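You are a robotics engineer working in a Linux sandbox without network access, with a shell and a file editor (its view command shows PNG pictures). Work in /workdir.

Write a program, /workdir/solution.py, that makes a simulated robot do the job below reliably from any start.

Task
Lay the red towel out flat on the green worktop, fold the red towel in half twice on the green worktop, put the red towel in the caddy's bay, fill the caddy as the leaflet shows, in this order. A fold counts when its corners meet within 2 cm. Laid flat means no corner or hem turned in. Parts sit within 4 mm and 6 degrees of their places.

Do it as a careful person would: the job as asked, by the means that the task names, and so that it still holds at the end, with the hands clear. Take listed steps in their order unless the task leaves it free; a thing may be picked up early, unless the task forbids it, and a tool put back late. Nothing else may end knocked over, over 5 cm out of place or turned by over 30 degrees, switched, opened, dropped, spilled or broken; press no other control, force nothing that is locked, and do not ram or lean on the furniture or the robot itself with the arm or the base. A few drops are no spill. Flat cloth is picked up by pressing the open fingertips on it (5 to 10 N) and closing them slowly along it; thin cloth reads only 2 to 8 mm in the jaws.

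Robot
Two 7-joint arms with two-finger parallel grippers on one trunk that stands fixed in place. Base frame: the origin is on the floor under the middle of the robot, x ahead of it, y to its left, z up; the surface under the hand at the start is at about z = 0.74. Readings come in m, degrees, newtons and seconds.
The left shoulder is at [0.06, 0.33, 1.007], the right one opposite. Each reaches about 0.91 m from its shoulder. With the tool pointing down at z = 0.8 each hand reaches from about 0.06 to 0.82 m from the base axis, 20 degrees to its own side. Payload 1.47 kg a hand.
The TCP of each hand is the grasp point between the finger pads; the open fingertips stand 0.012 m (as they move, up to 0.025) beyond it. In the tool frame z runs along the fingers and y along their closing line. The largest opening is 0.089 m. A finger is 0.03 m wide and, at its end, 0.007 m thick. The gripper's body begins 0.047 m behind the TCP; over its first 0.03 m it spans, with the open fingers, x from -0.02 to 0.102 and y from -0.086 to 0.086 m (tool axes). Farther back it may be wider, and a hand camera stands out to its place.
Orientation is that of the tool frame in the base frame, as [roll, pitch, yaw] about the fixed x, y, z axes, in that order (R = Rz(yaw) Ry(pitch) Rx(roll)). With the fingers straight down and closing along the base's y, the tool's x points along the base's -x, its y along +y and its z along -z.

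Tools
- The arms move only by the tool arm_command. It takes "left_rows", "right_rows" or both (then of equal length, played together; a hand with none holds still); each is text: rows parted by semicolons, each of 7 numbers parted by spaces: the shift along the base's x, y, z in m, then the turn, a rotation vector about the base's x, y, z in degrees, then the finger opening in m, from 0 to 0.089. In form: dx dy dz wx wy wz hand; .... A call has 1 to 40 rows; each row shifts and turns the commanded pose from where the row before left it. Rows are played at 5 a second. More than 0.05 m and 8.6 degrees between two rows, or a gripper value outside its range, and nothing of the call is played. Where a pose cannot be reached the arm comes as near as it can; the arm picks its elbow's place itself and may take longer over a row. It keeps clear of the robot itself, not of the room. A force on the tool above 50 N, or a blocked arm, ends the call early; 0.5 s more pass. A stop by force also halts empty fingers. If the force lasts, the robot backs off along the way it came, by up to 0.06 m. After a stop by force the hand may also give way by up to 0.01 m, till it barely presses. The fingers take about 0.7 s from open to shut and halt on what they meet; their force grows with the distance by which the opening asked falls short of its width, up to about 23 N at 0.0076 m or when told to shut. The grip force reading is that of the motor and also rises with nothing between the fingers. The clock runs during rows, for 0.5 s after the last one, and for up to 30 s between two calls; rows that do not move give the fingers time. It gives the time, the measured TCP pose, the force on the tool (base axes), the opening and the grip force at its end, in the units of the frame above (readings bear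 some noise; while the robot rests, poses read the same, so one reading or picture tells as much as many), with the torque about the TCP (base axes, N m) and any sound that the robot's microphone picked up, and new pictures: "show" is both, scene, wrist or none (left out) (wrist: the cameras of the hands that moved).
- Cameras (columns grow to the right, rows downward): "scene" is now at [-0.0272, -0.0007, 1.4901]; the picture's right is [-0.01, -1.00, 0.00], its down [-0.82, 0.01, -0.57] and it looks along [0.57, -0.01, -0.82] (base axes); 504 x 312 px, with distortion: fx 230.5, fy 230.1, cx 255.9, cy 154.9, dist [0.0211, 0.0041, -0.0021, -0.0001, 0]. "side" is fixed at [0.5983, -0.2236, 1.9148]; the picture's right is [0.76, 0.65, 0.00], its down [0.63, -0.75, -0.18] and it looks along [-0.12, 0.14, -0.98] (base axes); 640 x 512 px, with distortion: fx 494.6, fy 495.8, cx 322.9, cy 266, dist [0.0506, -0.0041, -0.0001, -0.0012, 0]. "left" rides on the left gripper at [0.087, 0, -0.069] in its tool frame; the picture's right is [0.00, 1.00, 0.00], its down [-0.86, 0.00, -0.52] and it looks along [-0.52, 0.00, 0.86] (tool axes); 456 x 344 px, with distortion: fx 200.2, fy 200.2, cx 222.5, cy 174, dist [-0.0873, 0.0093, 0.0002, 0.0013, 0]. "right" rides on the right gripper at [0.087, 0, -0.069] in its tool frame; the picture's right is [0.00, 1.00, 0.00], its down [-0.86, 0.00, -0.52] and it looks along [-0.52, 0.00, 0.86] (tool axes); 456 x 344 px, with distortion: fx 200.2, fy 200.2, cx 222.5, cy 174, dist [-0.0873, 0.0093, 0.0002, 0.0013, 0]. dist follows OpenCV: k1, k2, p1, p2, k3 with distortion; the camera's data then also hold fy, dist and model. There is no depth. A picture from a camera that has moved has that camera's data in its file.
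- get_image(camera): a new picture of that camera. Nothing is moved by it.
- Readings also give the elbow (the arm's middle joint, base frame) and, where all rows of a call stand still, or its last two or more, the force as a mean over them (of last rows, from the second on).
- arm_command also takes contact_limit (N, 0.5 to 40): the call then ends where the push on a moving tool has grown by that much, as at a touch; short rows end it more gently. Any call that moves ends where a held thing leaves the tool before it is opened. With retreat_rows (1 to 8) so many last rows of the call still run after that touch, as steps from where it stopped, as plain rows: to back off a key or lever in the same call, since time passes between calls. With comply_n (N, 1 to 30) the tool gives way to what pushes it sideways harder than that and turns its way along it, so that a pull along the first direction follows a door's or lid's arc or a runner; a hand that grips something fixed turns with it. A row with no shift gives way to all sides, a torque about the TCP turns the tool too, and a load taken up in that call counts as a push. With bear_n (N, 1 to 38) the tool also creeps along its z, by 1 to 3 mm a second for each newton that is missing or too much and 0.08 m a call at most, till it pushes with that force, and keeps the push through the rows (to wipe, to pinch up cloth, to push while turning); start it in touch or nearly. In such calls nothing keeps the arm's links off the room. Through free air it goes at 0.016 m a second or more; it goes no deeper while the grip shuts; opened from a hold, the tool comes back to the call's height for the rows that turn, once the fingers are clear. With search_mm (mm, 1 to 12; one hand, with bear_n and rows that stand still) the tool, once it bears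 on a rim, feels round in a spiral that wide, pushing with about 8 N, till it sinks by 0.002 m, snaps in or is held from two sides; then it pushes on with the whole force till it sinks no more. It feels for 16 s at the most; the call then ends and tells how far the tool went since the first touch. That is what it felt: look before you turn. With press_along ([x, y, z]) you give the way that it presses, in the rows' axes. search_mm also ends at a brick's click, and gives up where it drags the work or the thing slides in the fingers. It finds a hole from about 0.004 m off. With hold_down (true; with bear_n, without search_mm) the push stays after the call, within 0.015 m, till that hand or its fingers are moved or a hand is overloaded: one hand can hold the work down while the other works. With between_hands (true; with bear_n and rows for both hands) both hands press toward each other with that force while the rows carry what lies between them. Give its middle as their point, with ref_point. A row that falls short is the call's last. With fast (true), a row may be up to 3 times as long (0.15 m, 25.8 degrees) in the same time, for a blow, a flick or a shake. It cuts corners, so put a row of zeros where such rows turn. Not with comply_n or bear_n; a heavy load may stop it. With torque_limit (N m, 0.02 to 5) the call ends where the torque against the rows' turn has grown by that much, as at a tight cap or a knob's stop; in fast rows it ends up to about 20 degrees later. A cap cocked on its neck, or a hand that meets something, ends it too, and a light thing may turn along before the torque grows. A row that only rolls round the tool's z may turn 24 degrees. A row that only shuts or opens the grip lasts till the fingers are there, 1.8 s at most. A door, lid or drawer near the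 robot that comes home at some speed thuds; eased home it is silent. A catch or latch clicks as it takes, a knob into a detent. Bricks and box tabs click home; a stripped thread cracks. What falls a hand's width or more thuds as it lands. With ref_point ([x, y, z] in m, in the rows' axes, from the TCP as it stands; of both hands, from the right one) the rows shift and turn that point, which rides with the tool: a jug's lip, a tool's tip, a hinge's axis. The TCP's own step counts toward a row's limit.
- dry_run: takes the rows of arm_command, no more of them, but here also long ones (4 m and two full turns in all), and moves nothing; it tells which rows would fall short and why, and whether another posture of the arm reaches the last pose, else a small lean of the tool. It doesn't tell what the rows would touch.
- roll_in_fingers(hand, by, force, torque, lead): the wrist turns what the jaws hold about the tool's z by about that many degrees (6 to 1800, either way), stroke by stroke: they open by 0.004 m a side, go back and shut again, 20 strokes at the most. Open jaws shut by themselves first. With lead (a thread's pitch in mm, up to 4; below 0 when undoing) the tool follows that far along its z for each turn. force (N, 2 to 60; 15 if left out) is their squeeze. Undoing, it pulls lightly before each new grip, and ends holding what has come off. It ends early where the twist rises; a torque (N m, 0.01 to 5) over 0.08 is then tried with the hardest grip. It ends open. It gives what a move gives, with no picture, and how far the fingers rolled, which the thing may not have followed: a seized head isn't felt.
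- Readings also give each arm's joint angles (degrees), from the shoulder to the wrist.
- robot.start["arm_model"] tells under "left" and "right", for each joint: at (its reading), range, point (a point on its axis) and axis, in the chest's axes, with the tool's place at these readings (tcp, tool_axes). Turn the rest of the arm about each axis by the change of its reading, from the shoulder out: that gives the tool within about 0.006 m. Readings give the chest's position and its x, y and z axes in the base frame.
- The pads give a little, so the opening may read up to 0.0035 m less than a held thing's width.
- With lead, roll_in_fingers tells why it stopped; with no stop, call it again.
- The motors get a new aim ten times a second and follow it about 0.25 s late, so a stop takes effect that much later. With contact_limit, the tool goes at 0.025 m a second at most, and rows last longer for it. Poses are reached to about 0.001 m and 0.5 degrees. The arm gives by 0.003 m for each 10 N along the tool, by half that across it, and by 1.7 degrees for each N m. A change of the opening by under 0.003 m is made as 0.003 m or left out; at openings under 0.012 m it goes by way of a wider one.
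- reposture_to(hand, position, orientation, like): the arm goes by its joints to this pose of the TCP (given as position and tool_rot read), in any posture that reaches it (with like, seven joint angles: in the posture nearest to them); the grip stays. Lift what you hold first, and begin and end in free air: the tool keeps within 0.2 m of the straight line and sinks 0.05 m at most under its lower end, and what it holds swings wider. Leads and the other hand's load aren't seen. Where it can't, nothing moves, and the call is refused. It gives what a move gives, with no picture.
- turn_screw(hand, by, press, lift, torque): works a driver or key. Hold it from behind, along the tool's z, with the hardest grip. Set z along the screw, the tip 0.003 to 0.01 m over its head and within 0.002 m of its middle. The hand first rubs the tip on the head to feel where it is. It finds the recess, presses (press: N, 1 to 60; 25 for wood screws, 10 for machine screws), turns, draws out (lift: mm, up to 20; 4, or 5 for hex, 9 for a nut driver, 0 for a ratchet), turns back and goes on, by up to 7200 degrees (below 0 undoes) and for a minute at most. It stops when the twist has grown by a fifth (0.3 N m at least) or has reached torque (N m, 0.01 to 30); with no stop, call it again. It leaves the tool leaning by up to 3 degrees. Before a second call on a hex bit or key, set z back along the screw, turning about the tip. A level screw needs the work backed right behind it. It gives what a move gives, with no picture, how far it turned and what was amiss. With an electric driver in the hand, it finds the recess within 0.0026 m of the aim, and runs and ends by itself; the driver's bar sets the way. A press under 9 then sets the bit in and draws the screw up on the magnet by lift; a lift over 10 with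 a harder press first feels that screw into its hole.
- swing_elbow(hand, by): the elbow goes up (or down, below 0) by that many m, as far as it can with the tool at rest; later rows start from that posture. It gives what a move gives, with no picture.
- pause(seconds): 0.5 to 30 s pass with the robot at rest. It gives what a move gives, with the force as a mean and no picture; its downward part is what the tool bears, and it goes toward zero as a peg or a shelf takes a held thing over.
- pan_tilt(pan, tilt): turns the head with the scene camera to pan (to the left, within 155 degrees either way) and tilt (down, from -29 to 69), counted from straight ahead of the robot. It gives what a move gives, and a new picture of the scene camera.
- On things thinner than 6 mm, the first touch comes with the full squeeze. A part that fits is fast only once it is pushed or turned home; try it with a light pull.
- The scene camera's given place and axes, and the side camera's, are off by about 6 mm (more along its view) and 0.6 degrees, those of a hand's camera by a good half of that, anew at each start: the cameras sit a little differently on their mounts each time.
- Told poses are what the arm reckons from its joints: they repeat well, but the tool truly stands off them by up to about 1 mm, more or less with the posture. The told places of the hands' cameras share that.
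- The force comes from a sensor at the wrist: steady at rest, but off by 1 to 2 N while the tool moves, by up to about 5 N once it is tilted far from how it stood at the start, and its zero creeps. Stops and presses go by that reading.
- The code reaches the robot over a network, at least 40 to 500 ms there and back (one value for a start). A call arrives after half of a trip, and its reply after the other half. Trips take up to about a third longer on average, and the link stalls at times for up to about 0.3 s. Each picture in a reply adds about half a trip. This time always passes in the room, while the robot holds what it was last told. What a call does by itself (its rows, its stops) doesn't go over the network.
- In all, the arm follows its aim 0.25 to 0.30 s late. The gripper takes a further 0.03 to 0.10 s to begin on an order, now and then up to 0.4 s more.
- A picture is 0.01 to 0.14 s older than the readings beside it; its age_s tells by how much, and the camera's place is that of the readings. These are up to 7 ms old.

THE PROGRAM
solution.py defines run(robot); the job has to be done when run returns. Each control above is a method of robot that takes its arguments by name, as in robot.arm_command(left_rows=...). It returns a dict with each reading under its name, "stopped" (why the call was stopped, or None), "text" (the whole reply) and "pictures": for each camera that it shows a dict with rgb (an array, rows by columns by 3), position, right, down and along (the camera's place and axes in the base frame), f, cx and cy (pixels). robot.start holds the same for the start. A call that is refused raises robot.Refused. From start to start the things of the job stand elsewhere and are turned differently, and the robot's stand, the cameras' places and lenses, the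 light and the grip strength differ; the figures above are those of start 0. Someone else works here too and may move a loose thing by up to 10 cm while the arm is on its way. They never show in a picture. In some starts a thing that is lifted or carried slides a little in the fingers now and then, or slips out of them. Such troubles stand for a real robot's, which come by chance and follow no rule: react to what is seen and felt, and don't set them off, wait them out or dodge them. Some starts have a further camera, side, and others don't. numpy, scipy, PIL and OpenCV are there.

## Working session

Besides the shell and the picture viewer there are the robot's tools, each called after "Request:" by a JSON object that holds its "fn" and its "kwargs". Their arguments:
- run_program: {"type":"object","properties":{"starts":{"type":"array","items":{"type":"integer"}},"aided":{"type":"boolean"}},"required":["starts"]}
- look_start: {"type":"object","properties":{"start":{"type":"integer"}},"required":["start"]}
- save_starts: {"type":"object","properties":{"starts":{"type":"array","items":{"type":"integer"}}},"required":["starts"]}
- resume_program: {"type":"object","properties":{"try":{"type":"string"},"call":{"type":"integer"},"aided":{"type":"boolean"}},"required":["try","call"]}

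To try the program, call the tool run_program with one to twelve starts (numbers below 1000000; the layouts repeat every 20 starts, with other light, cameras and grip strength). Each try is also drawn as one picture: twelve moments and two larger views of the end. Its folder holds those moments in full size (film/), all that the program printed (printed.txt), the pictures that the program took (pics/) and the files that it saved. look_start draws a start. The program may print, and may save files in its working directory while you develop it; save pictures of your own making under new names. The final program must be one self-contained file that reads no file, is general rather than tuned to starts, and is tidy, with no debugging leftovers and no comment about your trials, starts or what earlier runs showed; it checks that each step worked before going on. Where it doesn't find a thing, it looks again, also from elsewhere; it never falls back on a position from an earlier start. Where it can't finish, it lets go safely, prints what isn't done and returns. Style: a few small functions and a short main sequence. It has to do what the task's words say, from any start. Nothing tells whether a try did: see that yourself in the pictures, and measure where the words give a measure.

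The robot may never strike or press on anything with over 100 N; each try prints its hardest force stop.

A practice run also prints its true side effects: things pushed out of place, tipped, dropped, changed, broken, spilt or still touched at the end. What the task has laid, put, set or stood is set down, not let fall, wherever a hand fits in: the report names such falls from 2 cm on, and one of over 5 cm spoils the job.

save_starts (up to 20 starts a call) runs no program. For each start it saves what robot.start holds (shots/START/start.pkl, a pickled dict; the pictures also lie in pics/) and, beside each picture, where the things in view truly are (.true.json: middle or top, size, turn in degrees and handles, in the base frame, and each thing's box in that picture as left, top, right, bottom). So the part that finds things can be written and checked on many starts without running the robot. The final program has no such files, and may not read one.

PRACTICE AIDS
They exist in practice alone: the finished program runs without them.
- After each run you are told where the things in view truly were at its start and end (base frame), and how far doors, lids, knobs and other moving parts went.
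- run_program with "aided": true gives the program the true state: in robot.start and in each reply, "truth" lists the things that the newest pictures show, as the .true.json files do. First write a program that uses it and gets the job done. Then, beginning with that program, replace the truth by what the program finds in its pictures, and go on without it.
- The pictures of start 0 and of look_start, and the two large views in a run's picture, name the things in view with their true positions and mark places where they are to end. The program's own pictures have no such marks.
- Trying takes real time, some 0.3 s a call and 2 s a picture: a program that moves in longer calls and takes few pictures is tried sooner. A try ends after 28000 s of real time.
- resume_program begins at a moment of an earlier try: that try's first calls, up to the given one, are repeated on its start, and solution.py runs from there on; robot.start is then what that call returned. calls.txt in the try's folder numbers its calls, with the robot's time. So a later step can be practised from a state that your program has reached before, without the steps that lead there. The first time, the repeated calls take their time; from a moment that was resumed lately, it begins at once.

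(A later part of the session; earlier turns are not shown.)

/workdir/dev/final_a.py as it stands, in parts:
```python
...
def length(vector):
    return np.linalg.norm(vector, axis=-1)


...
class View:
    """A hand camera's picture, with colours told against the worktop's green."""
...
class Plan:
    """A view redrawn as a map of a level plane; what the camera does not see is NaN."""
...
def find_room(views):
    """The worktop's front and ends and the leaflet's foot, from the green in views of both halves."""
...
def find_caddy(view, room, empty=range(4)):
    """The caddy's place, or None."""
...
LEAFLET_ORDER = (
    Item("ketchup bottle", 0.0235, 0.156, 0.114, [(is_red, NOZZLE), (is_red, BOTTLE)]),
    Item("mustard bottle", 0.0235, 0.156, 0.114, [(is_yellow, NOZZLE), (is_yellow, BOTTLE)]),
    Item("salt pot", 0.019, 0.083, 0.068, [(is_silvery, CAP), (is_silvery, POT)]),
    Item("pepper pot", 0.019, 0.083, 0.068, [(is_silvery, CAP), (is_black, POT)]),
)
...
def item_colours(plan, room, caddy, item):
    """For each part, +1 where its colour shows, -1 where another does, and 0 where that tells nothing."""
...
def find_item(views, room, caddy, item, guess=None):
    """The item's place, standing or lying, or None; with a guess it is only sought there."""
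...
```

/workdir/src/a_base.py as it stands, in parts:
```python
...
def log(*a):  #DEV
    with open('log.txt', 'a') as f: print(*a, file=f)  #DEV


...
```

Request:
{"fn": "run_program", "kwargs": {"starts": [300,301,302,303,304,305,306,307,308,309,310,311], "aided": false}}

```text
start 300: the program ran to its end; ended at 598 s after 254 calls; force stops 0; side effects: none; picture: runs/068_start300/film.png
truly, at the start (base frame, m): red towel middle [0.486, 0.391, 0.755], its own corners [[0.424, 0.437, 0.741], [0.395, 0.29, 0.742], [0.565, 0.272, 0.741], [0.647, 0.469, 0.741]], 37% lying open; green worktop top [0.56, 0.0, 0.74], turned 90.0 degrees; caddy's bay top [0.453, -0.216, 0.746], turned -96.0 degrees; barbecue caddy middle [0.45, -0.25, 0.757], turned -96.0 degrees; ketchup bottle middle [0.454, -0.467, 0.818], turned -83.0 degrees; mustard bottle middle [0.458, -0.546, 0.818], turned -80.0 degrees; salt pot middle [0.379, -0.552, 0.781], turned 153.0 degrees; pepper pot middle [0.361, -0.473, 0.781], turned -17.0 degrees; leaflet middle [0.729, -0.312, 0.873], turned -90.0 degrees
truly, at the end (base frame, m): red towel middle [0.455, -0.225, 0.751], its own corners [[0.552, -0.275, 0.751], [0.556, -0.274, 0.751], [0.553, -0.287, 0.748], [0.559, -0.272, 0.747]], 25% lying open; green worktop top [0.56, 0.0, 0.74], turned 90.0 degrees; caddy's bay top [0.453, -0.216, 0.746], turned -96.0 degrees; barbecue caddy middle [0.449, -0.25, 0.757], turned -96.0 degrees; ketchup bottle middle [0.542, -0.359, 0.824], turned -82.0 degrees; mustard bottle middle [0.469, -0.352, 0.824], turned -50.0 degrees; salt pot middle [0.401, -0.345, 0.787], turned -173.0 degrees; pepper pot middle [0.335, -0.339, 0.787], turned -17.0 degrees
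The job is done.

start 301: the program ran to its end; ended at 558 s after 245 calls; force stops 0; side effects: none; picture: runs/068_start301/film.png
truly, at the start (base frame, m): red towel middle [0.628, 0.329, 0.759], its own corners [[0.579, 0.387, 0.741], [0.555, 0.257, 0.746], [0.681, 0.203, 0.741], [0.742, 0.36, 0.741]], 29% lying open; green worktop top [0.66, -0.05, 0.74], turned 90.0 degrees; caddy's bay top [0.537, -0.288, 0.746], turned -91.0 degrees; barbecue caddy middle [0.537, -0.322, 0.757], turned -91.0 degrees; ketchup bottle middle [0.461, -0.665, 0.818], turned 3.0 degrees; mustard bottle middle [0.409, -0.532, 0.818], turned -59.0 degrees; salt pot middle [0.645, -0.568, 0.781], turned 0.0 degrees; pepper pot middle [0.558, -0.551, 0.781], turned 126.0 degrees
truly, at the end (base frame, m): red towel middle [0.532, -0.296, 0.753], its own corners [[0.649, -0.333, 0.748], [0.642, -0.337, 0.747], [0.634, -0.34, 0.751], [0.639, -0.336, 0.753]], 24% lying open; green worktop top [0.66, -0.05, 0.74], turned 90.0 degrees; caddy's bay top [0.537, -0.288, 0.746], turned -91.0 degrees; barbecue caddy middle [0.537, -0.322, 0.757], turned -91.0 degrees; ketchup bottle middle [0.639, -0.422, 0.824], turned 23.0 degrees; mustard bottle middle [0.568, -0.422, 0.824], turned -39.0 degrees; salt pot middle [0.499, -0.422, 0.787], turned -119.0 degrees; pepper pot middle [0.431, -0.419, 0.787], turned -54.0 degrees
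The job is done.

start 302: the program ran to its end; ended at 465 s after 204 calls; force stops 0; side effects: none; picture: runs/068_start302/film.png
truly, at the start (base frame, m): red towel middle [0.57, 0.378, 0.758], its own corners [[0.543, 0.437, 0.741], [0.489, 0.319, 0.745], [0.586, 0.237, 0.741], [0.718, 0.403, 0.741]], 32% lying open; green worktop top [0.61, 0.0, 0.74], turned 90.0 degrees; caddy's bay top [0.507, -0.226, 0.746], turned -87.0 degrees; barbecue caddy middle [0.509, -0.26, 0.757], turned -87.0 degrees; ketchup bottle middle [0.487, -0.582, 0.818], turned -137.0 degrees; mustard bottle middle [0.615, -0.574, 0.818], turned 15.0 degrees; salt pot middle [0.402, -0.536, 0.781], turned 69.0 degrees; pepper pot middle [0.527, -0.498, 0.781], turned -164.0 degrees; leaflet middle [0.773, -0.336, 0.873], turned -90.0 degrees
truly, at the end (base frame, m): red towel middle [0.508, -0.226, 0.751], its own corners [[0.623, -0.258, 0.748], [0.619, -0.258, 0.747], [0.59, -0.269, 0.75], [0.617, -0.243, 0.75]], 25% lying open; green worktop top [0.61, 0.0, 0.74], turned 90.0 degrees; caddy's bay top [0.507, -0.226, 0.746], turned -87.0 degrees; barbecue caddy middle [0.509, -0.26, 0.757], turned -87.0 degrees; ketchup bottle middle [0.617, -0.354, 0.824], turned -128.0 degrees; mustard bottle middle [0.546, -0.359, 0.824], turned 35.0 degrees; salt pot middle [0.476, -0.362, 0.787], turned 100.0 degrees; pepper pot middle [0.411, -0.367, 0.787], turned -19.0 degrees
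The job is done.

start 303: the program ran to its end; ended at 427 s after 197 calls; force stops 0; side effects: none; picture: runs/068_start303/film.png
truly, at the start (base frame, m): red towel middle [0.557, 0.456, 0.757], its own corners [[0.528, 0.535, 0.741], [0.451, 0.417, 0.741], [0.555, 0.313, 0.741], [0.725, 0.423, 0.741]], 34% lying open; green worktop top [0.56, 0.0, 0.74], turned 90.0 degrees; caddy's bay top [0.465, -0.241, 0.746], turned -87.0 degrees; barbecue caddy middle [0.466, -0.275, 0.757], turned -87.0 degrees; ketchup bottle middle [0.433, -0.594, 0.818], turned 78.0 degrees; mustard bottle middle [0.336, -0.513, 0.818], turned -176.0 degrees; salt pot middle [0.457, -0.489, 0.781], turned -4.0 degrees; pepper pot middle [0.558, -0.584, 0.781], turned 102.0 degrees; leaflet middle [0.729, -0.355, 0.873], turned -89.0 degrees
truly, at the end (base frame, m): red towel middle [0.459, -0.239, 0.752], its own corners [[0.575, -0.267, 0.747], [0.571, -0.255, 0.747], [0.571, -0.253, 0.754], [0.574, -0.251, 0.751]], 25% lying open; green worktop top [0.56, 0.0, 0.74], turned 90.0 degrees; caddy's bay top [0.465, -0.241, 0.746], turned -87.0 degrees; barbecue caddy middle [0.466, -0.275, 0.757], turned -87.0 degrees; ketchup bottle middle [0.573, -0.368, 0.824], turned 129.0 degrees; mustard bottle middle [0.502, -0.373, 0.824], turned -146.0 degrees; salt pot middle [0.434, -0.376, 0.787], turned -123.0 degrees; pepper pot middle [0.367, -0.379, 0.787], turned 162.0 degrees
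The job is done.

start 304: the program ran to its end; ended at 441 s after 188 calls; force stops 0; side effects: none; picture: runs/068_start304/film.png
truly, at the start (base frame, m): red towel middle [0.388, 0.388, 0.757], its own corners [[0.362, 0.458, 0.741], [0.262, 0.346, 0.741], [0.398, 0.252, 0.741], [0.566, 0.396, 0.741]], 37% lying open; green worktop top [0.46, 0.0, 0.74], turned 90.0 degrees; caddy's bay top [0.352, -0.199, 0.746], turned -82.0 degrees; barbecue caddy middle [0.357, -0.233, 0.757], turned -82.0 degrees; ketchup bottle middle [0.325, -0.621, 0.818], turned 20.0 degrees; mustard bottle middle [0.445, -0.474, 0.818], turned 52.0 degrees; salt pot middle [0.445, -0.58, 0.781], turned 120.0 degrees; pepper pot middle [0.325, -0.516, 0.781], turned -9.0 degrees; leaflet middle [0.634, -0.34, 0.873], turned -90.0 degrees
truly, at the end (base frame, m): red towel middle [0.351, -0.203, 0.75], its own corners [[0.473, -0.227, 0.748], [0.467, -0.229, 0.747], [0.466, -0.238, 0.75], [0.471, -0.228, 0.75]], 26% lying open; green worktop top [0.46, 0.0, 0.74], turned 90.0 degrees; caddy's bay top [0.352, -0.199, 0.746], turned -82.0 degrees; barbecue caddy middle [0.357, -0.233, 0.757], turned -82.0 degrees; ketchup bottle middle [0.474, -0.314, 0.824], turned 40.0 degrees; mustard bottle middle [0.403, -0.327, 0.824], turned 72.0 degrees; salt pot middle [0.333, -0.337, 0.787], turned 160.0 degrees; pepper pot middle [0.267, -0.345, 0.787], turned 10.0 degrees; leaflet middle [0.634, -0.34, 0.873], turned -90.0 degrees
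The job is done.

start 305: the program ran to its end; ended at 431 s after 191 calls; force stops 0; side effects: none; picture: runs/068_start305/film.png
truly, at the start (base frame, m): red towel middle [0.605, 0.319, 0.757], its own corners [[0.588, 0.396, 0.741], [0.486, 0.282, 0.742], [0.6, 0.181, 0.741], [0.759, 0.324, 0.741]], 33% lying open; green worktop top [0.61, -0.05, 0.74], turned 90.0 degrees; caddy's bay top [0.512, -0.293, 0.746], turned -91.0 degrees; barbecue caddy middle [0.511, -0.327, 0.757], turned -91.0 degrees; ketchup bottle middle [0.63, -0.543, 0.818], turned -96.0 degrees; mustard bottle middle [0.473, -0.614, 0.818], turned 59.0 degrees; salt pot middle [0.566, -0.631, 0.781], turned 80.0 degrees; pepper pot middle [0.539, -0.516, 0.781], turned 92.0 degrees; leaflet middle [0.784, -0.39, 0.873], turned -90.0 degrees
truly, at the end (base frame, m): red towel middle [0.509, -0.294, 0.75], its own corners [[0.622, -0.338, 0.748], [0.616, -0.341, 0.747], [0.619, -0.346, 0.75], [0.625, -0.335, 0.748]], 26% lying open; green worktop top [0.61, -0.05, 0.74], turned 90.0 degrees; caddy's bay top [0.512, -0.293, 0.746], turned -91.0 degrees; barbecue caddy middle [0.511, -0.327, 0.757], turned -91.0 degrees; ketchup bottle middle [0.613, -0.427, 0.824], turned -126.0 degrees; mustard bottle middle [0.542, -0.426, 0.824], turned 79.0 degrees; salt pot middle [0.47, -0.425, 0.787], turned 120.0 degrees; pepper pot middle [0.404, -0.423, 0.787], turned -38.0 degrees
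The job is done.

start 306: the program ran to its end; ended at 484 s after 217 calls; force stops 0; side effects: none; picture: runs/068_start306/film.png
truly, at the start (base frame, m): red towel middle [0.546, 0.381, 0.757], its own corners [[0.506, 0.434, 0.741], [0.43, 0.304, 0.741], [0.553, 0.225, 0.741], [0.695, 0.439, 0.741]], 35% lying open; green worktop top [0.56, -0.05, 0.74], turned 90.0 degrees; caddy's bay top [0.463, -0.212, 0.746], turned -89.0 degrees; barbecue caddy middle [0.463, -0.246, 0.757], turned -89.0 degrees; ketchup bottle middle [0.455, -0.509, 0.818], turned 122.0 degrees; mustard bottle middle [0.392, -0.653, 0.818], turned -141.0 degrees; salt pot middle [0.474, -0.661, 0.781], turned -30.0 degrees; pepper pot middle [0.573, -0.514, 0.781], turned 95.0 degrees
truly, at the end (base frame, m): red towel middle [0.463, -0.221, 0.751], its own corners [[0.563, -0.263, 0.769], [0.571, -0.254, 0.753], [0.574, -0.264, 0.748], [0.572, -0.26, 0.747]], 24% lying open; green worktop top [0.56, -0.05, 0.74], turned 90.0 degrees; caddy's bay top [0.463, -0.212, 0.746], turned -89.0 degrees; barbecue caddy middle [0.463, -0.246, 0.757], turned -89.0 degrees; ketchup bottle middle [0.566, -0.344, 0.824], turned 122.0 degrees; mustard bottle middle [0.496, -0.346, 0.824], turned -71.0 degrees; salt pot middle [0.425, -0.347, 0.787], turned 39.0 degrees; pepper pot middle [0.359, -0.346, 0.787], turned 15.0 degrees
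The job is done.

start 307: the program ran to its end; ended at 624 s after 276 calls; force stops 0; side effects: none; picture: runs/068_start307/film.png
truly, at the start (base frame, m): red towel middle [0.484, 0.405, 0.76], its own corners [[0.425, 0.471, 0.741], [0.392, 0.336, 0.752], [0.519, 0.285, 0.741], [0.594, 0.481, 0.741]], 29% lying open; green worktop top [0.46, 0.05, 0.74], turned 90.0 degrees; caddy's bay top [0.34, -0.209, 0.746], turned -91.0 degrees; barbecue caddy middle [0.339, -0.243, 0.757], turned -91.0 degrees; ketchup bottle middle [0.371, -0.457, 0.818], turned 166.0 degrees; mustard bottle middle [0.236, -0.434, 0.818], turned 91.0 degrees; salt pot middle [0.444, -0.472, 0.781], turned 55.0 degrees; pepper pot middle [0.329, -0.525, 0.781], turned 179.0 degrees; leaflet middle [0.608, -0.285, 0.873], turned -89.0 degrees
truly, at the end (base frame, m): red towel middle [0.337, -0.217, 0.754], its own corners [[0.454, -0.252, 0.749], [0.445, -0.251, 0.747], [0.441, -0.231, 0.75], [0.445, -0.228, 0.75]], 24% lying open; green worktop top [0.46, 0.05, 0.74], turned 90.0 degrees; caddy's bay top [0.335, -0.211, 0.746], turned -91.0 degrees; barbecue caddy middle [0.334, -0.245, 0.757], turned -91.0 degrees; ketchup bottle middle [0.437, -0.344, 0.824], turned -164.0 degrees; mustard bottle middle [0.364, -0.345, 0.824], turned 122.0 degrees; salt pot middle [0.294, -0.344, 0.787], turned -8.0 degrees; pepper pot middle [0.227, -0.343, 0.787], turned -170.0 degrees; leaflet middle [0.608, -0.285, 0.873], turned -89.0 degrees
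The job is done.

start 308: the program ran to its end; ended at 547 s after 229 calls; force stops 0; side effects: none; picture: runs/068_start308/film.png
truly, at the start (base frame, m): red towel middle [0.552, 0.278, 0.759], its own corners [[0.498, 0.333, 0.741], [0.463, 0.2, 0.741], [0.59, 0.159, 0.741], [0.71, 0.315, 0.741]], 30% lying open; green worktop top [0.61, -0.1, 0.74], turned 90.0 degrees; caddy's bay top [0.525, -0.335, 0.746], turned -180.0 degrees; barbecue caddy middle [0.491, -0.335, 0.757], turned -180.0 degrees; ketchup bottle middle [0.471, -0.525, 0.818], turned -9.0 degrees; mustard bottle middle [0.595, -0.568, 0.818], turned 14.0 degrees; salt pot middle [0.637, -0.655, 0.781], turned 160.0 degrees; pepper pot middle [0.428, -0.629, 0.781], turned 45.0 degrees
truly, at the end (base frame, m): red towel middle [0.518, -0.33, 0.752], its own corners [[0.467, -0.435, 0.747], [0.491, -0.45, 0.749], [0.488, -0.448, 0.748], [0.49, -0.44, 0.747]], 25% lying open; green worktop top [0.61, -0.1, 0.74], turned 90.0 degrees; caddy's bay top [0.522, -0.335, 0.746], turned -179.0 degrees; barbecue caddy middle [0.488, -0.335, 0.757], turned -179.0 degrees; ketchup bottle middle [0.39, -0.441, 0.824], turned -9.0 degrees; mustard bottle middle [0.388, -0.369, 0.824], turned 14.0 degrees; salt pot middle [0.386, -0.3, 0.787], turned 61.0 degrees; pepper pot middle [0.385, -0.233, 0.787], turned 44.0 degrees
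The job is done.

start 309: the program ran to its end; ended at 798 s after 338 calls; force stops 0; side effects: none; picture: runs/068_start309/film.png
truly, at the start (base frame, m): red towel middle [0.417, 0.258, 0.759], its own corners [[0.351, 0.309, 0.741], [0.337, 0.15, 0.741], [0.509, 0.174, 0.741], [0.535, 0.375, 0.741]], 32% lying open; green worktop top [0.46, -0.1, 0.74], turned 90.0 degrees; caddy's bay top [0.346, -0.265, 0.746], turned -87.0 degrees; barbecue caddy middle [0.347, -0.299, 0.757], turned -87.0 degrees; ketchup bottle middle [0.308, -0.537, 0.818], turned 100.0 degrees; mustard bottle middle [0.375, -0.609, 0.818], turned 76.0 degrees; salt pot middle [0.482, -0.538, 0.781], turned 148.0 degrees; pepper pot middle [0.326, -0.692, 0.781], turned 61.0 degrees
truly, at the end (base frame, m): red towel middle [0.328, -0.279, 0.753], its own corners [[0.46, -0.303, 0.747], [0.403, -0.323, 0.751], [0.431, -0.307, 0.747], [0.418, -0.322, 0.747]], 24% lying open; green worktop top [0.46, -0.1, 0.74], turned 90.0 degrees; caddy's bay top [0.346, -0.265, 0.746], turned -87.0 degrees; barbecue caddy middle [0.347, -0.299, 0.757], turned -87.0 degrees; ketchup bottle middle [0.457, -0.392, 0.824], turned 100.0 degrees; mustard bottle middle [0.386, -0.397, 0.824], turned -146.0 degrees; salt pot middle [0.314, -0.401, 0.787], turned 151.0 degrees; pepper pot middle [0.248, -0.403, 0.787], turned 102.0 degrees; leaflet middle [0.634, -0.44, 0.873], turned -90.0 degrees
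The job is done.

start 310: the program ran to its end; ended at 470 s after 212 calls; force stops 0; side effects: none; picture: runs/068_start310/film.png
truly, at the start (base frame, m): red towel middle [0.553, 0.316, 0.758], its own corners [[0.49, 0.349, 0.741], [0.478, 0.201, 0.742], [0.646, 0.228, 0.741], [0.682, 0.421, 0.741]], 33% lying open; green worktop top [0.61, -0.1, 0.74], turned 90.0 degrees; caddy's bay top [0.501, -0.291, 0.746], turned -94.0 degrees; barbecue caddy middle [0.498, -0.325, 0.757], turned -94.0 degrees; ketchup bottle middle [0.406, -0.661, 0.818], turned 102.0 degrees; mustard bottle middle [0.494, -0.584, 0.818], turned -156.0 degrees; salt pot middle [0.634, -0.575, 0.781], turned -107.0 degrees; pepper pot middle [0.655, -0.66, 0.781], turned -117.0 degrees
truly, at the end (base frame, m): red towel middle [0.5, -0.293, 0.75], its own corners [[0.606, -0.353, 0.75], [0.614, -0.34, 0.75], [0.614, -0.342, 0.748], [0.612, -0.343, 0.747]], 26% lying open; green worktop top [0.61, -0.1, 0.74], turned 90.0 degrees; caddy's bay top [0.501, -0.291, 0.746], turned -94.0 degrees; barbecue caddy middle [0.498, -0.325, 0.757], turned -94.0 degrees; ketchup bottle middle [0.594, -0.431, 0.824], turned 21.0 degrees; mustard bottle middle [0.523, -0.426, 0.824], turned -135.0 degrees; salt pot middle [0.634, -0.575, 0.781], turned -107.0 degrees; pepper pot middle [0.655, -0.66, 0.781], turned -117.0 degrees
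Stopped, since the salt pot was not found. Not done: put the salt pot in its hole; put the pepper pot in its hole.

start 311: the program ran to its end; ended at 505 s after 230 calls; force stops 0; side effects: none; picture: runs/068_start311/film.png
truly, at the start (base frame, m): red towel middle [0.485, 0.473, 0.756], its own corners [[0.452, 0.538, 0.741], [0.383, 0.419, 0.745], [0.487, 0.331, 0.741], [0.667, 0.466, 0.741]], 36% lying open; green worktop top [0.51, 0.0, 0.74], turned 90.0 degrees; caddy's bay top [0.401, -0.185, 0.746], turned -95.0 degrees; barbecue caddy middle [0.398, -0.218, 0.757], turned -95.0 degrees; ketchup bottle middle [0.387, -0.423, 0.818], turned -17.0 degrees; mustard bottle middle [0.403, -0.585, 0.818], turned -141.0 degrees; salt pot middle [0.503, -0.452, 0.781], turned -97.0 degrees; pepper pot middle [0.494, -0.591, 0.781], turned -114.0 degrees; leaflet middle [0.684, -0.34, 0.873], turned -90.0 degrees
truly, at the end (base frame, m): red towel middle [0.403, -0.184, 0.752], its own corners [[0.516, -0.232, 0.747], [0.511, -0.22, 0.747], [0.506, -0.242, 0.747], [0.517, -0.23, 0.748]], 25% lying open; green worktop top [0.51, 0.0, 0.74], turned 90.0 degrees; caddy's bay top [0.401, -0.185, 0.746], turned -95.0 degrees; barbecue caddy middle [0.398, -0.218, 0.757], turned -95.0 degrees; ketchup bottle middle [0.491, -0.326, 0.824], turned -16.0 degrees; mustard bottle middle [0.419, -0.32, 0.824], turned -91.0 degrees; salt pot middle [0.35, -0.314, 0.787], turned 162.0 degrees; pepper pot middle [0.285, -0.308, 0.787], turned 65.0 degrees; leaflet middle [0.684, -0.34, 0.873], turned -90.0 degrees
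The job is done.
```

```bash
cd /workdir && ls runs/068_start310 runs/068_start310/pics | tail -50 && tail -20 runs/068_start310/calls.txt | cut -c1-200; cat dev/mm.py
```

```text
126_left.json
126_left.png
130_left.json
130_left.png
131_right.json
131_right.png
160_left.json
160_left.png
164_right.json
164_right.png
171_right.json
171_right.png
173_right.json
173_right.png
176_right.json
176_right.png
181_right.json
181_right.png
189_right.json
189_right.png
191_right.json
191_right.png
193_right.json
193_right.png
197_right.json
197_right.png
201_right.json
201_right.png
214_right.json
214_right.png
217_right.json
217_right.png
219_right.json
219_right.png
223_right.json
223_right.png
225_right.json
225_right.png
235_right.json
235_right.png
239_right.json
239_right.png
241_right.json
241_right.png
243_right.json
243_right.png
245_right.json
245_right.png
247_right.json
247_right.png
193 432.2 s arm_command
194 433.6 s arm_command
195 434.7 s arm_command
196 435.9 s arm_command
197 436.0 s get_image
198 440.0 s arm_command
199 442.4 s arm_command
200 442.4 s get_image
201 444.6 s arm_command
202 444.7 s get_image
203 450.9 s arm_command
204 451.0 s get_image
205 456.9 s arm_command
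206 457.0 s get_image
207 461.8 s arm_command
208 461.9 s get_image
209 464.7 s swing_elbow
210 466.1 s arm_command
211 467.3 s arm_command
212 469.6 s arm_command
# mm.py run start cols calls : hand pictures (pNNN) and scene snaps (hNNN) in one sheet
import sys,os,pickle,cv2,numpy as np
ims=[]; cols=int(sys.argv[1])
for spec in sys.argv[2:]:
    run,ss,cs=spec.split(':')
    for s in ss.split(','):
      for c in cs.split(','):
        d=f'runs/{int(run):03d}_start{s}/'; c=int(c)
        if os.path.exists(d+f'p{c:03d}.pkl'): im=pickle.load(open(d+f'p{c:03d}.pkl','rb'))['pic']['rgb'][30:300,60:400,::-1].copy()
        elif os.path.exists(d+f'h{c:03d}.png'): im=cv2.resize(cv2.imread(d+f'h{c:03d}.png')[50:265,120:390],(340,270),interpolation=cv2.INTER_CUBIC)
        else: im=np.zeros((270,340,3),np.uint8)
        cv2.putText(im,f'{s}:{c}',(3,14),0,0.5,(0,255,255),1); ims.append(im)
while len(ims)%cols: ims.append(ims[0]*0)
cv2.imwrite('view/a.png',np.vstack([np.hstack(ims[i:i+cols]) for i in range(0,len(ims),cols)]))
```

```bash
cd /workdir && python3 - <<'E'
import cv2,numpy as np
d='runs/068_start310/pics/'
ims=[cv2.imread(d+f'{n}_right.png') for n in (235,239,241,243,245,247)]
cv2.imwrite('view/a.png',np.vstack([np.hstack(ims[:3]),np.hstack(ims[3:])]))
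E
cat runs/068_start310/pics/239_right.json
```

```text
{"position": [0.4597, -0.3486, 1.1809], "right": [-0.0068, -1.0, 0.005], "down": [-0.981, 0.0076, 0.1935], "along": [-0.1935, -0.0035, -0.9811], "f": 200.2, "cx": 222.5, "cy": 174.0, "fy": 200.2, "dist": [-0.0873, 0.0093, 0.0002, 0.0013, 0], "model": "radial", "age_s": 0.041}
```

View /workdir/view/a.png

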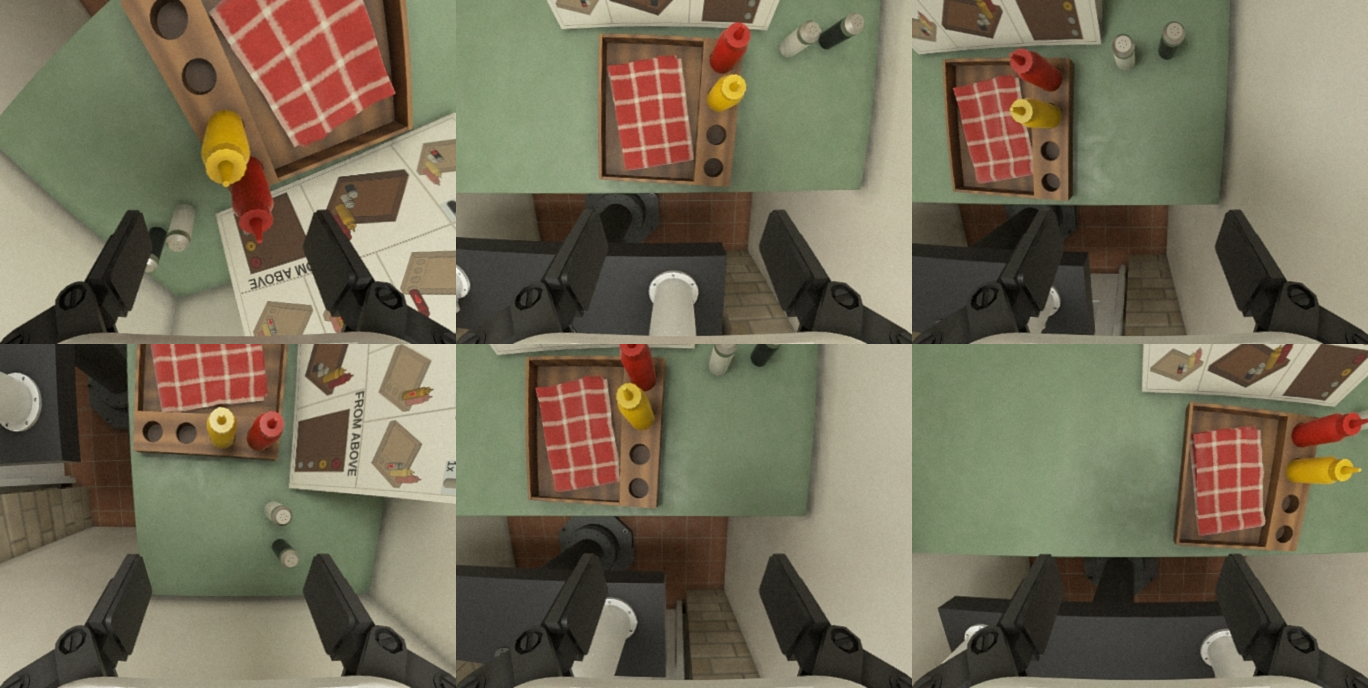

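```bash
cd /workdir && ls runs/068_start310/pics | grep right.png | head -8 && cat > dev/t50.py <<'E'
import sys,json,cv2,numpy as np,glob,os
src=''.join(open(f).read() for f in sorted(glob.glob('/workdir/src/[a-y]_*.py')))
src=src.replace("with open('log.txt', 'a') as f: print(*a, file=f)","print(*a)")
exec(src)
def load(d,n,hand='right',shift=np.zeros(3),opening=0.089):
    p=json.load(open(f'{d}/pics/{n:03d}_{hand}.json'))
    p={k:(np.array(v) if isinstance(v,list) else v) for k,v in p.items()}
    p['rgb']=cv2.imread(f'{d}/pics/{n:03d}_{hand}.png')[...,::-1]
    return View(p,shift,opening)
E
ls runs/068_start310/pics | head -12
```

```text
000_right.png
006_right.png
013_right.png
131_right.png
164_right.png
171_right.png
173_right.png
176_right.png
000_left.json
000_left.png
000_right.json
000_right.png
000_scene.json
000_scene.png
000_side.json
000_side.png
005_left.json
005_left.png
006_right.json
006_right.png
```

```bash
cd /workdir && cat > dev/t51.py <<'E'
exec(open('/workdir/dev/t50.py').read())
d='runs/068_start310'
room=find_room([load(d,5,'left'),load(d,6)]); print(room)
V={n:load(d,n) for n in (239,241,243,245,247)}
caddy=find_caddy(V[239],room,range(2,4)); print(caddy)
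for a,b in ((239,241),(241,243),(243,245)):
    print(find_item([V[a],V[b]],room,caddy,LEAFLET_ORDER[2]), find_item([V[a],V[b]],room,caddy,LEAFLET_ORDER[3]))
window = [(room.front - 0.08, room.right - 0.06), (room.leaflet_foot + 0.1, room.leaflet_left + 0.35)]
ims=[]
for n in (239,241,243):
    p=Plan(V[n],*window); c=item_colours(p,room,caddy,LEAFLET_ORDER[2])[0]
    ims.append(np.uint8((c[::-1,::-1]+1)*127)[:350,-450:])
    m=(length(p.xy-[0.66,-0.59])<0.05)
cv2.imwrite('view/a.png',np.hstack(ims))
E
python3 dev/t51.py
```

```text
Room(front=np.float64(0.3280000000000002), right=np.float64(-0.7979999999999998), left=np.float64(0.5940000000000014), leaflet_foot=np.float64(0.6800000000000005), leaflet_left=np.float64(-0.11399999999999921))
caddy match 0.64205086
[  0.504  -0.329 265.883]
item salt pot [([0.642, -0.579], [[538.0, 3574.0], [1232.0, 2848.0]]), ([0.641, -0.579], [[535.0, 3574.0], [1234.0, 2847.0]]), ([0.655, -0.598, -58.152], [[-741.0, 2238.0], [688.0, 5433.0]])]
item pepper pot [([0.651, -0.621, 99.672], [[783.0, 1907.0], [-2392.0, 5763.0]]), ([0.652, -0.622, 97.826], [[772.0, 1891.0], [-2392.0, 5772.0]]), ([0.629, -0.571], [[750.0, 3541.0], [-2665.0, 2665.0]])]
None None
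item salt pot [([0.641, -0.574], [[1227.0, 3338.0], [317.0, 1638.0]]), ([0.641, -0.574], [[1225.0, 3338.0], [319.0, 1638.0]]), ([0.635, -0.572, 158.993], [[-1599.0, 1602.0], [806.0, 5663.0]])]
item pepper pot [([0.631, -0.571], [[1272.0, 3335.0], [-1501.0, 1501.0]]), ([0.632, -0.571], [[1280.0, 3331.0], [-1512.0, 1512.0]]), ([0.653, -0.621, 95.032], [[667.0, 1472.0], [-2426.0, 5025.0]])]
None None
item salt pot [([0.64, -0.574], [[647.0, 2782.0], [900.0, 2314.0]]), ([0.64, -0.574], [[670.0, 2796.0], [877.0, 2311.0]]), ([0.662, -0.585, 334.913], [[-997.0, 1134.0], [1286.0, 5245.0]])]
item pepper pot [([0.775, -0.7, 73.476], [[0.0, 0.0], [0.0, 0.0]]), ([0.625, -0.568], [[1145.0, 3402.0], [-2069.0, 2069.0]]), ([0.626, -0.568], [[1157.0, 3379.0], [-2084.0, 2084.0]])]
None None
```

View /workdir/view/a.png

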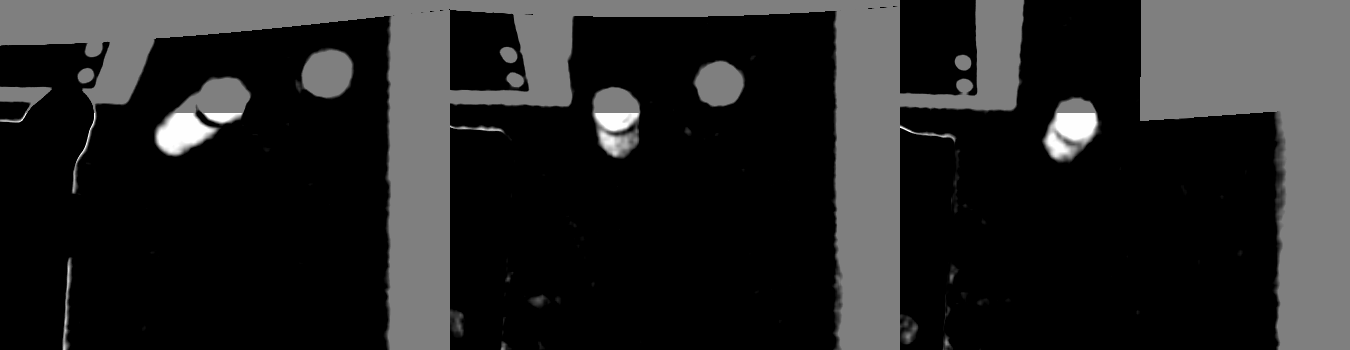

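```bash
cd /workdir && for s in 302 306 307 308 309 311; do echo $s $(ls runs/068_start$s/pics | grep png | sed 's/.png//; s/_right/r/; s/_left/l/' | tr '\n' ' '); done; python3 - <<'E'
import json,glob
for f in sorted(glob.glob('/workdir/shots/*/pics/*scene.true.json')+glob.glob('/workdir/shots/*/*scene.true.json'))[:20]:
    t={x['name']:x for x in json.load(open(f))}
    if 'leaflet' in t: print(f.split('/')[3],t['leaflet'].get('middle',t['leaflet'].get('centre')),t['leaflet'].get('size'),t['green worktop'].get('top'),t['green worktop'].get('size'))
E
```

```text
302 000l 000r 000_scene 000_side 005l 006r 009l 013r 019l 028l 036l 038l 046l 049l 057l 065l 070l 071r 102l 106r 114r 116r 118r 124r 132r 134r 136r 140r 142r 154r 157r 160r 163r 165r 176r 180r 182r 185r 188r 198r 202r 204r 207r 210r 219r 221r 226r 229r 241r
306 000l 000r 000_scene 000_side 005l 006r 009l 013r 018l 027l 035l 037l 048l 056l 065l 072l 075l 082l 084l 092l 099l 104l 105r 133l 137r 145r 147r 149r 156r 163r 166r 168r 172r 174r 185r 188r 190r 195r 197r 208r 211r 213r 217r 219r 230r 233r 235r 238r 243r 256r
307 000l 000r 000_scene 000_side 006l 007r 010l 014r 019l 028l 030l 040l 042l 051l 053l 063l 070l 075l 076r 106l 110r 118r 120r 122r 129r 136r 140r 142r 147r 149r 160r 163r 167r 171r 173r 186r 190r 193r 199r 205r 230r 233r 238r 245r 260r 264r 267r 273r 275r 293r 296r 302r 304r 318r
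308 000l 000r 000_scene 000_side 005l 006r 009l 013r 018l 027l 035l 038l 049l 052l 060l 069l 076l 079l 086l 088l 096l 103l 110l 117l 122l 123r 152l 155r 163r 165r 167r 173r 181r 183r 185r 190r 192r 203r 206r 208r 211r 214r 225r 228r 230r 232r 237r 251r 254r 256r 258r 260r 271r
309 000l 000r 000_scene 000_side 005l 006r 009l 013r 019l 029l 031l 040l 043l 054l 056l 064l 073l 075l 089l 092l 100l 107l 114l 122l 132l 139l 146l 153l 162l 169l 174l 175r 202l 205r 213r 215r 217r 222r 230r 232r 234r 239r 241r 252r 255r 258r 261r 264r 276r 278r 282r 300r 302r 305r 320r 322r 327r 330r 340r 344r 346r 350r 353r 364r 367r 370r 374r 376r 387r
311 000l 000r 000_scene 000_side 005l 006r 009l 013r 018l 027l 035l 044l 052l 060l 066l 067r 099l 103r 111r 113r 115r 122r 131r 134r 136r 141r 143r 154r 157r 160r 164r 167r 178r 181r 183r 188r 192r 207r 211r 214r 219r 221r 231r 233r 236r 239r 248r 250r 254r 258r 269rTraceback (most recent call last):
  File "<stdin>", line 3, in <module>
TypeError: string indices must be integers, not 'str'
```

```bash
cd /workdir && cat > dev/mp.py <<'E'
# mp.py cols run start:n,n,... : the program's own pictures
import sys,cv2,numpy as np,glob
cols=int(sys.argv[1]); run=int(sys.argv[2]); ims=[]
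for spec in sys.argv[3:]:
    s,ns=spec.split(':')
    for n in ns.split(','):
        f=glob.glob(f'runs/{run:03d}_start{s}/pics/{int(n):03d}_*.png')[0]
        im=cv2.imread(f)[10:280,60:400].copy(); cv2.putText(im,f'{s}:{n}',(3,14),0,0.5,(0,255,255),1); ims.append(im)
while len(ims)%cols: ims.append(ims[0]*0)
cv2.imwrite('view/a.png',np.vstack([np.hstack(ims[i:i+cols]) for i in range(0,len(ims),cols)]))
E
python3 dev/mp.py 4 68 302:116,118,124,132 307:120,122,129,136 308:165,167,173,181 309:215,217,222,230; ls shots | head -3; ls shots/0 shots/0/pics; head -c 600 shots/0/pics/*scene.true.json
```

```text
0
1
10
shots/0:
pics
start.pkl

shots/0/pics:
000_left.json
000_left.png
000_left.true.json
000_right.json
000_right.png
000_right.true.json
000_scene.json
000_scene.png
000_scene.true.json
000_side.json
000_side.png
000_side.true.json
{"time_s": 0.0, "things": [{"name": "red towel", "centre": [0.486, 0.391, 0.755], "corners": [[0.395, 0.29, 0.742], [0.565, 0.264, 0.753], [0.647, 0.469, 0.741], [0.364, 0.44, 0.749]], "top_z": 0.796, "own_corners": [[0.424, 0.437, 0.741], [0.395, 0.29, 0.742], [0.565, 0.272, 0.741], [0.647, 0.469, 0.741]], "lies_open": 0.37, "box": [126, 120, 191, 181]}, {"name": "green worktop", "top": [0.56, 0.0, 0.74], "size": [1.37, 0.56], "yaw": 90.0}, {"name": "caddy's bay", "top": [0.453, -0.216, 0.746], "size": [0.192, 0.27], "yaw": -96.0}, {"name": "barbecue caddy", "centre": [0.45, -0.25, 0.757], "s
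```

View /workdir/view/a.png

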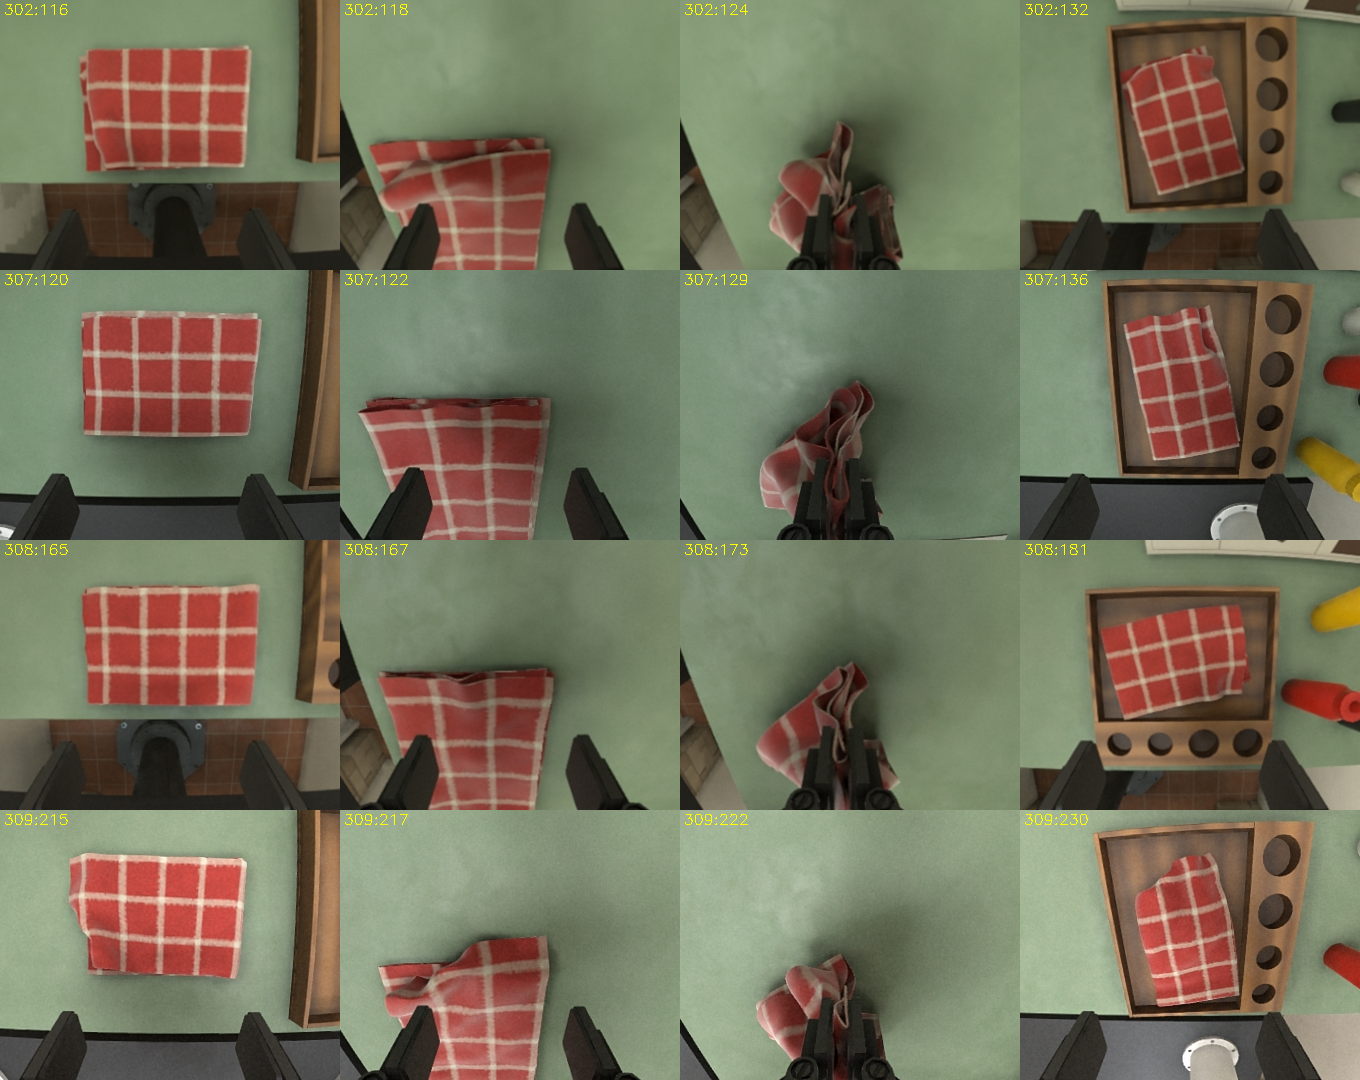

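```bash
cd /workdir && ls dev | tr '\n' ' '; echo; ls -d runs/048* runs/046* runs/047* runs/049* | tr '\n' ' '; echo; for d in runs/048*; do echo $d; grep -E "snap|variant|stack|pinched" $d/log.txt | tail -6 | cut -c1-160; done
```

```text
crop.py e1.py e10.py e11.py e12.py e13.py e14.py e15.py e16.py e2.py e3.py e4.py e5.py e6.py e7.py e8.py e9.py final_a.py g_towel_022.py g_towel_025.py g_towel_029.py g_towel_031.py g_towel_045.py g_towel_049.py g_towel_050.py g_towel_052.py g_towel_053.py g_towel_054.py g_towel_055.py g_towel_056.py g_towel_063_withredo.py g_towel_065.py g_towel_066.py geo.py go4.sh hv.py lay.py lg.sh lib0.py lib1.py lk.py load.py m2.py m3.py m4.py m5.py m6.py m7.py m8.py m9.py mk.sh mkr.sh mm.py mont.py mp.py ms.py pm.py pv.py r1.py r2.py r3.py r4.py r4h.py r4m.py see4.sh sh.sh sh19.pkl t1.py t10.py t11.py t12.py t13.py t14.py t15.py t16.py t17.py t18.py t19.py t2.py t20.py t21.py t22.py t23.py t24.py t25.py t26.py t27.py t28.py t29.py t3.py t30.py t31.py t32.py t33.py t34.py t35.py t36.py t37.py t38.py t39.py t4.py t40.py t41.py t42.py t43.py t5.py t50.py t51.py t6.py t7.py t8.py t9.py v1.py v2.py v3.py v4.py v5.py x1.py x10.py x11.py x12.py x2.py x3.py x4.py x5.py x6.py x7.py x8.py x9.py zc.py zf.py zf_rim.py zh.py zj.py zoom.py zs.py zz.py 
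runs/046_start39 runs/046_start43 runs/046_start44 runs/046_start46 runs/046_start48 runs/046_start50 runs/046_start55 runs/046_start58 runs/046_start60 runs/046_start67 runs/046_start69 runs/046_start73 runs/047_start54 runs/048_start21 runs/048_start39 runs/048_start44 runs/048_start46 runs/048_start48 runs/048_start50 runs/048_start52 runs/048_start55 runs/048_start58 runs/048_start60 runs/048_start67 runs/048_start73 runs/049_start42 runs/049_start44 runs/049_start45 runs/049_start48 runs/049_start51 runs/049_start55 runs/049_start56 runs/049_start57 runs/049_start60 runs/049_start67 runs/049_start69 runs/049_start73 
runs/048_start21
pinched [0.0022, 0.0029]
stack [158.19  229.235]
pinched [0.0065]
#148 snap [[545, 109, 743], [542, 99, 741], [544, 94, 749], [551, 95, 759]] gripped
#150 snap [[415, -268, 809], [427, -268, 823], [416, -260, 844], [418, -248, 821]] hanging
#152 snap [[436, -270, 758], [484, -320, 747], [448, -220, 747], [447, -246, 747]] in bay
runs/048_start39
pinched [0.0023, 0.0029]
stack [155.771 227.922]
pinched [0.012]
#166 snap [[494, 105, 745], [488, 115, 744], [494, 111, 743], [491, 111, 741]] gripped
#168 snap [[461, -264, 795], [450, -268, 791], [517, -51, 743], [517, -52, 741]] hanging
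#170 snap [[456, -267, 747], [449, -266, 747], [517, -51, 743], [517, -52, 741]] in bay
runs/048_start44
pinched [0.0024, 0.0028]
stack [155.214 227.856]
pinched [0.008]
#75 snap [[409, 215, 742], [402, 208, 741], [408, 201, 744], [399, 214, 744]] gripped
#78 snap [[207, -194, 826], [223, -188, 837], [210, -183, 862], [202, -199, 839]] hanging
#80 snap [[245, -158, 747], [292, -157, 747], [261, -149, 747], [245, -166, 749]] in bay
runs/048_start46
pinched [0.0024, 0.0028]
stack [154.482 223.78 ]
pinched [0.0076]
#116 snap [[448, 171, 747], [439, 185, 750], [443, 185, 743], [439, 184, 741]] gripped
#118 snap [[356, -166, 835], [330, -176, 809], [345, -170, 805], [426, -195, 794]] hanging
#120 snap [[376, -144, 747], [360, -162, 753], [407, -177, 749], [464, -194, 747]] in bay
runs/048_start48
pinched [0.0023, 0.0029]
stack [157.106 228.93 ]
pinched [0.0068]
#91 snap [[482, 103, 744], [473, 122, 745], [484, 115, 741], [466, 122, 741]] gripped
#93 snap [[524, -245, 821], [516, -230, 827], [518, -238, 809], [517, -239, 815]] hanging
#95 snap [[569, -234, 747], [555, -219, 750], [524, -235, 747], [526, -234, 748]] in bay
runs/048_start50
pinched [0.0024, 0.0029]
stack [159.732 226.876]
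pinched [0.0088]
#129 snap [[504, 84, 745], [493, 100, 744], [492, 97, 742], [490, 99, 741]] gripped
#131 snap [[362, -243, 838], [336, -266, 820], [341, -268, 813], [344, -268, 811]] hanging
#133 snap [[402, -244, 747], [387, -277, 748], [385, -270, 747], [393, -259, 747]] in bay
runs/048_start52
pinched [0.0023, 0.0027]
stack [157.29 228.91]
pinched [0.0066]
#119 snap [[437, 215, 744], [430, 227, 745], [440, 220, 742], [437, 221, 741]] gripped
#121 snap [[327, -142, 828], [319, -146, 808], [338, -159, 806], [334, -159, 799]] hanging
#123 snap [[358, -117, 751], [347, -124, 751], [357, -108, 747], [364, -106, 747]] in bay
runs/048_start55
pinched [0.0024, 0.0019]
stack [177.834 260.827]
pinched [0.0124]
#87 snap [[542, 152, 745], [536, 153, 741], [438, -18, 756], [536, 159, 742]] gripped
#89 snap [[418, -252, 780], [431, -256, 783], [472, -258, 839], [413, -264, 783]] hanging
#91 snap [[453, -239, 750], [471, -239, 747], [509, -216, 747], [446, -257, 758]] in bay
runs/048_start58
pinched [0.0025, 0.0027]
stack [157.347 226.699]
pinched [0.0067]
#142 snap [[414, 84, 742], [413, 82, 741], [409, 83, 744], [402, 87, 743]] gripped
#144 snap [[556, -287, 832], [538, -283, 826], [575, -296, 855], [570, -297, 851]] hanging
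#146 snap [[555, -276, 747], [514, -262, 747], [583, -293, 754], [577, -294, 748]] in bay
runs/048_start60
pinched [0.0023, 0.002]
stack [183.575 250.282]
pinched [0.0049]
#122 snap [[405, 29, 755], [404, 171, 751], [432, 204, 741], [428, 207, 741]] gripped
#124 snap [[327, -159, 851], [299, -204, 807], [363, -186, 799], [356, -184, 786]] hanging
#126 snap [[410, -151, 749], [330, -192, 750], [385, -166, 747], [382, -176, 747]] in bay
runs/048_start67
pinched [0.0024, 0.0021]
stack [187.707 252.356]
pinched [0.0081]
#92 snap [[404, 207, 742], [394, 219, 741], [383, 23, 750], [381, 157, 758]] gripped
#94 snap [[231, -176, 795], [215, -168, 771], [252, -170, 857], [158, -164, 811]] hanging
#96 snap [[276, -147, 747], [272, -147, 747], [305, -113, 747], [213, -206, 758]] in bay
runs/048_start73
pinched [0.0025, 0.0029]
stack [156.183 223.632]
pinched [0.0131]
#115 snap [[542, 170, 746], [539, 182, 743], [536, 178, 742], [535, 182, 741]] gripped
#117 snap [[503, -180, 819], [493, -184, 823], [507, -192, 800], [509, -193, 791]] hanging
#119 snap [[501, -156, 748], [491, -170, 751], [506, -176, 747], [522, -184, 747]] in bay
```

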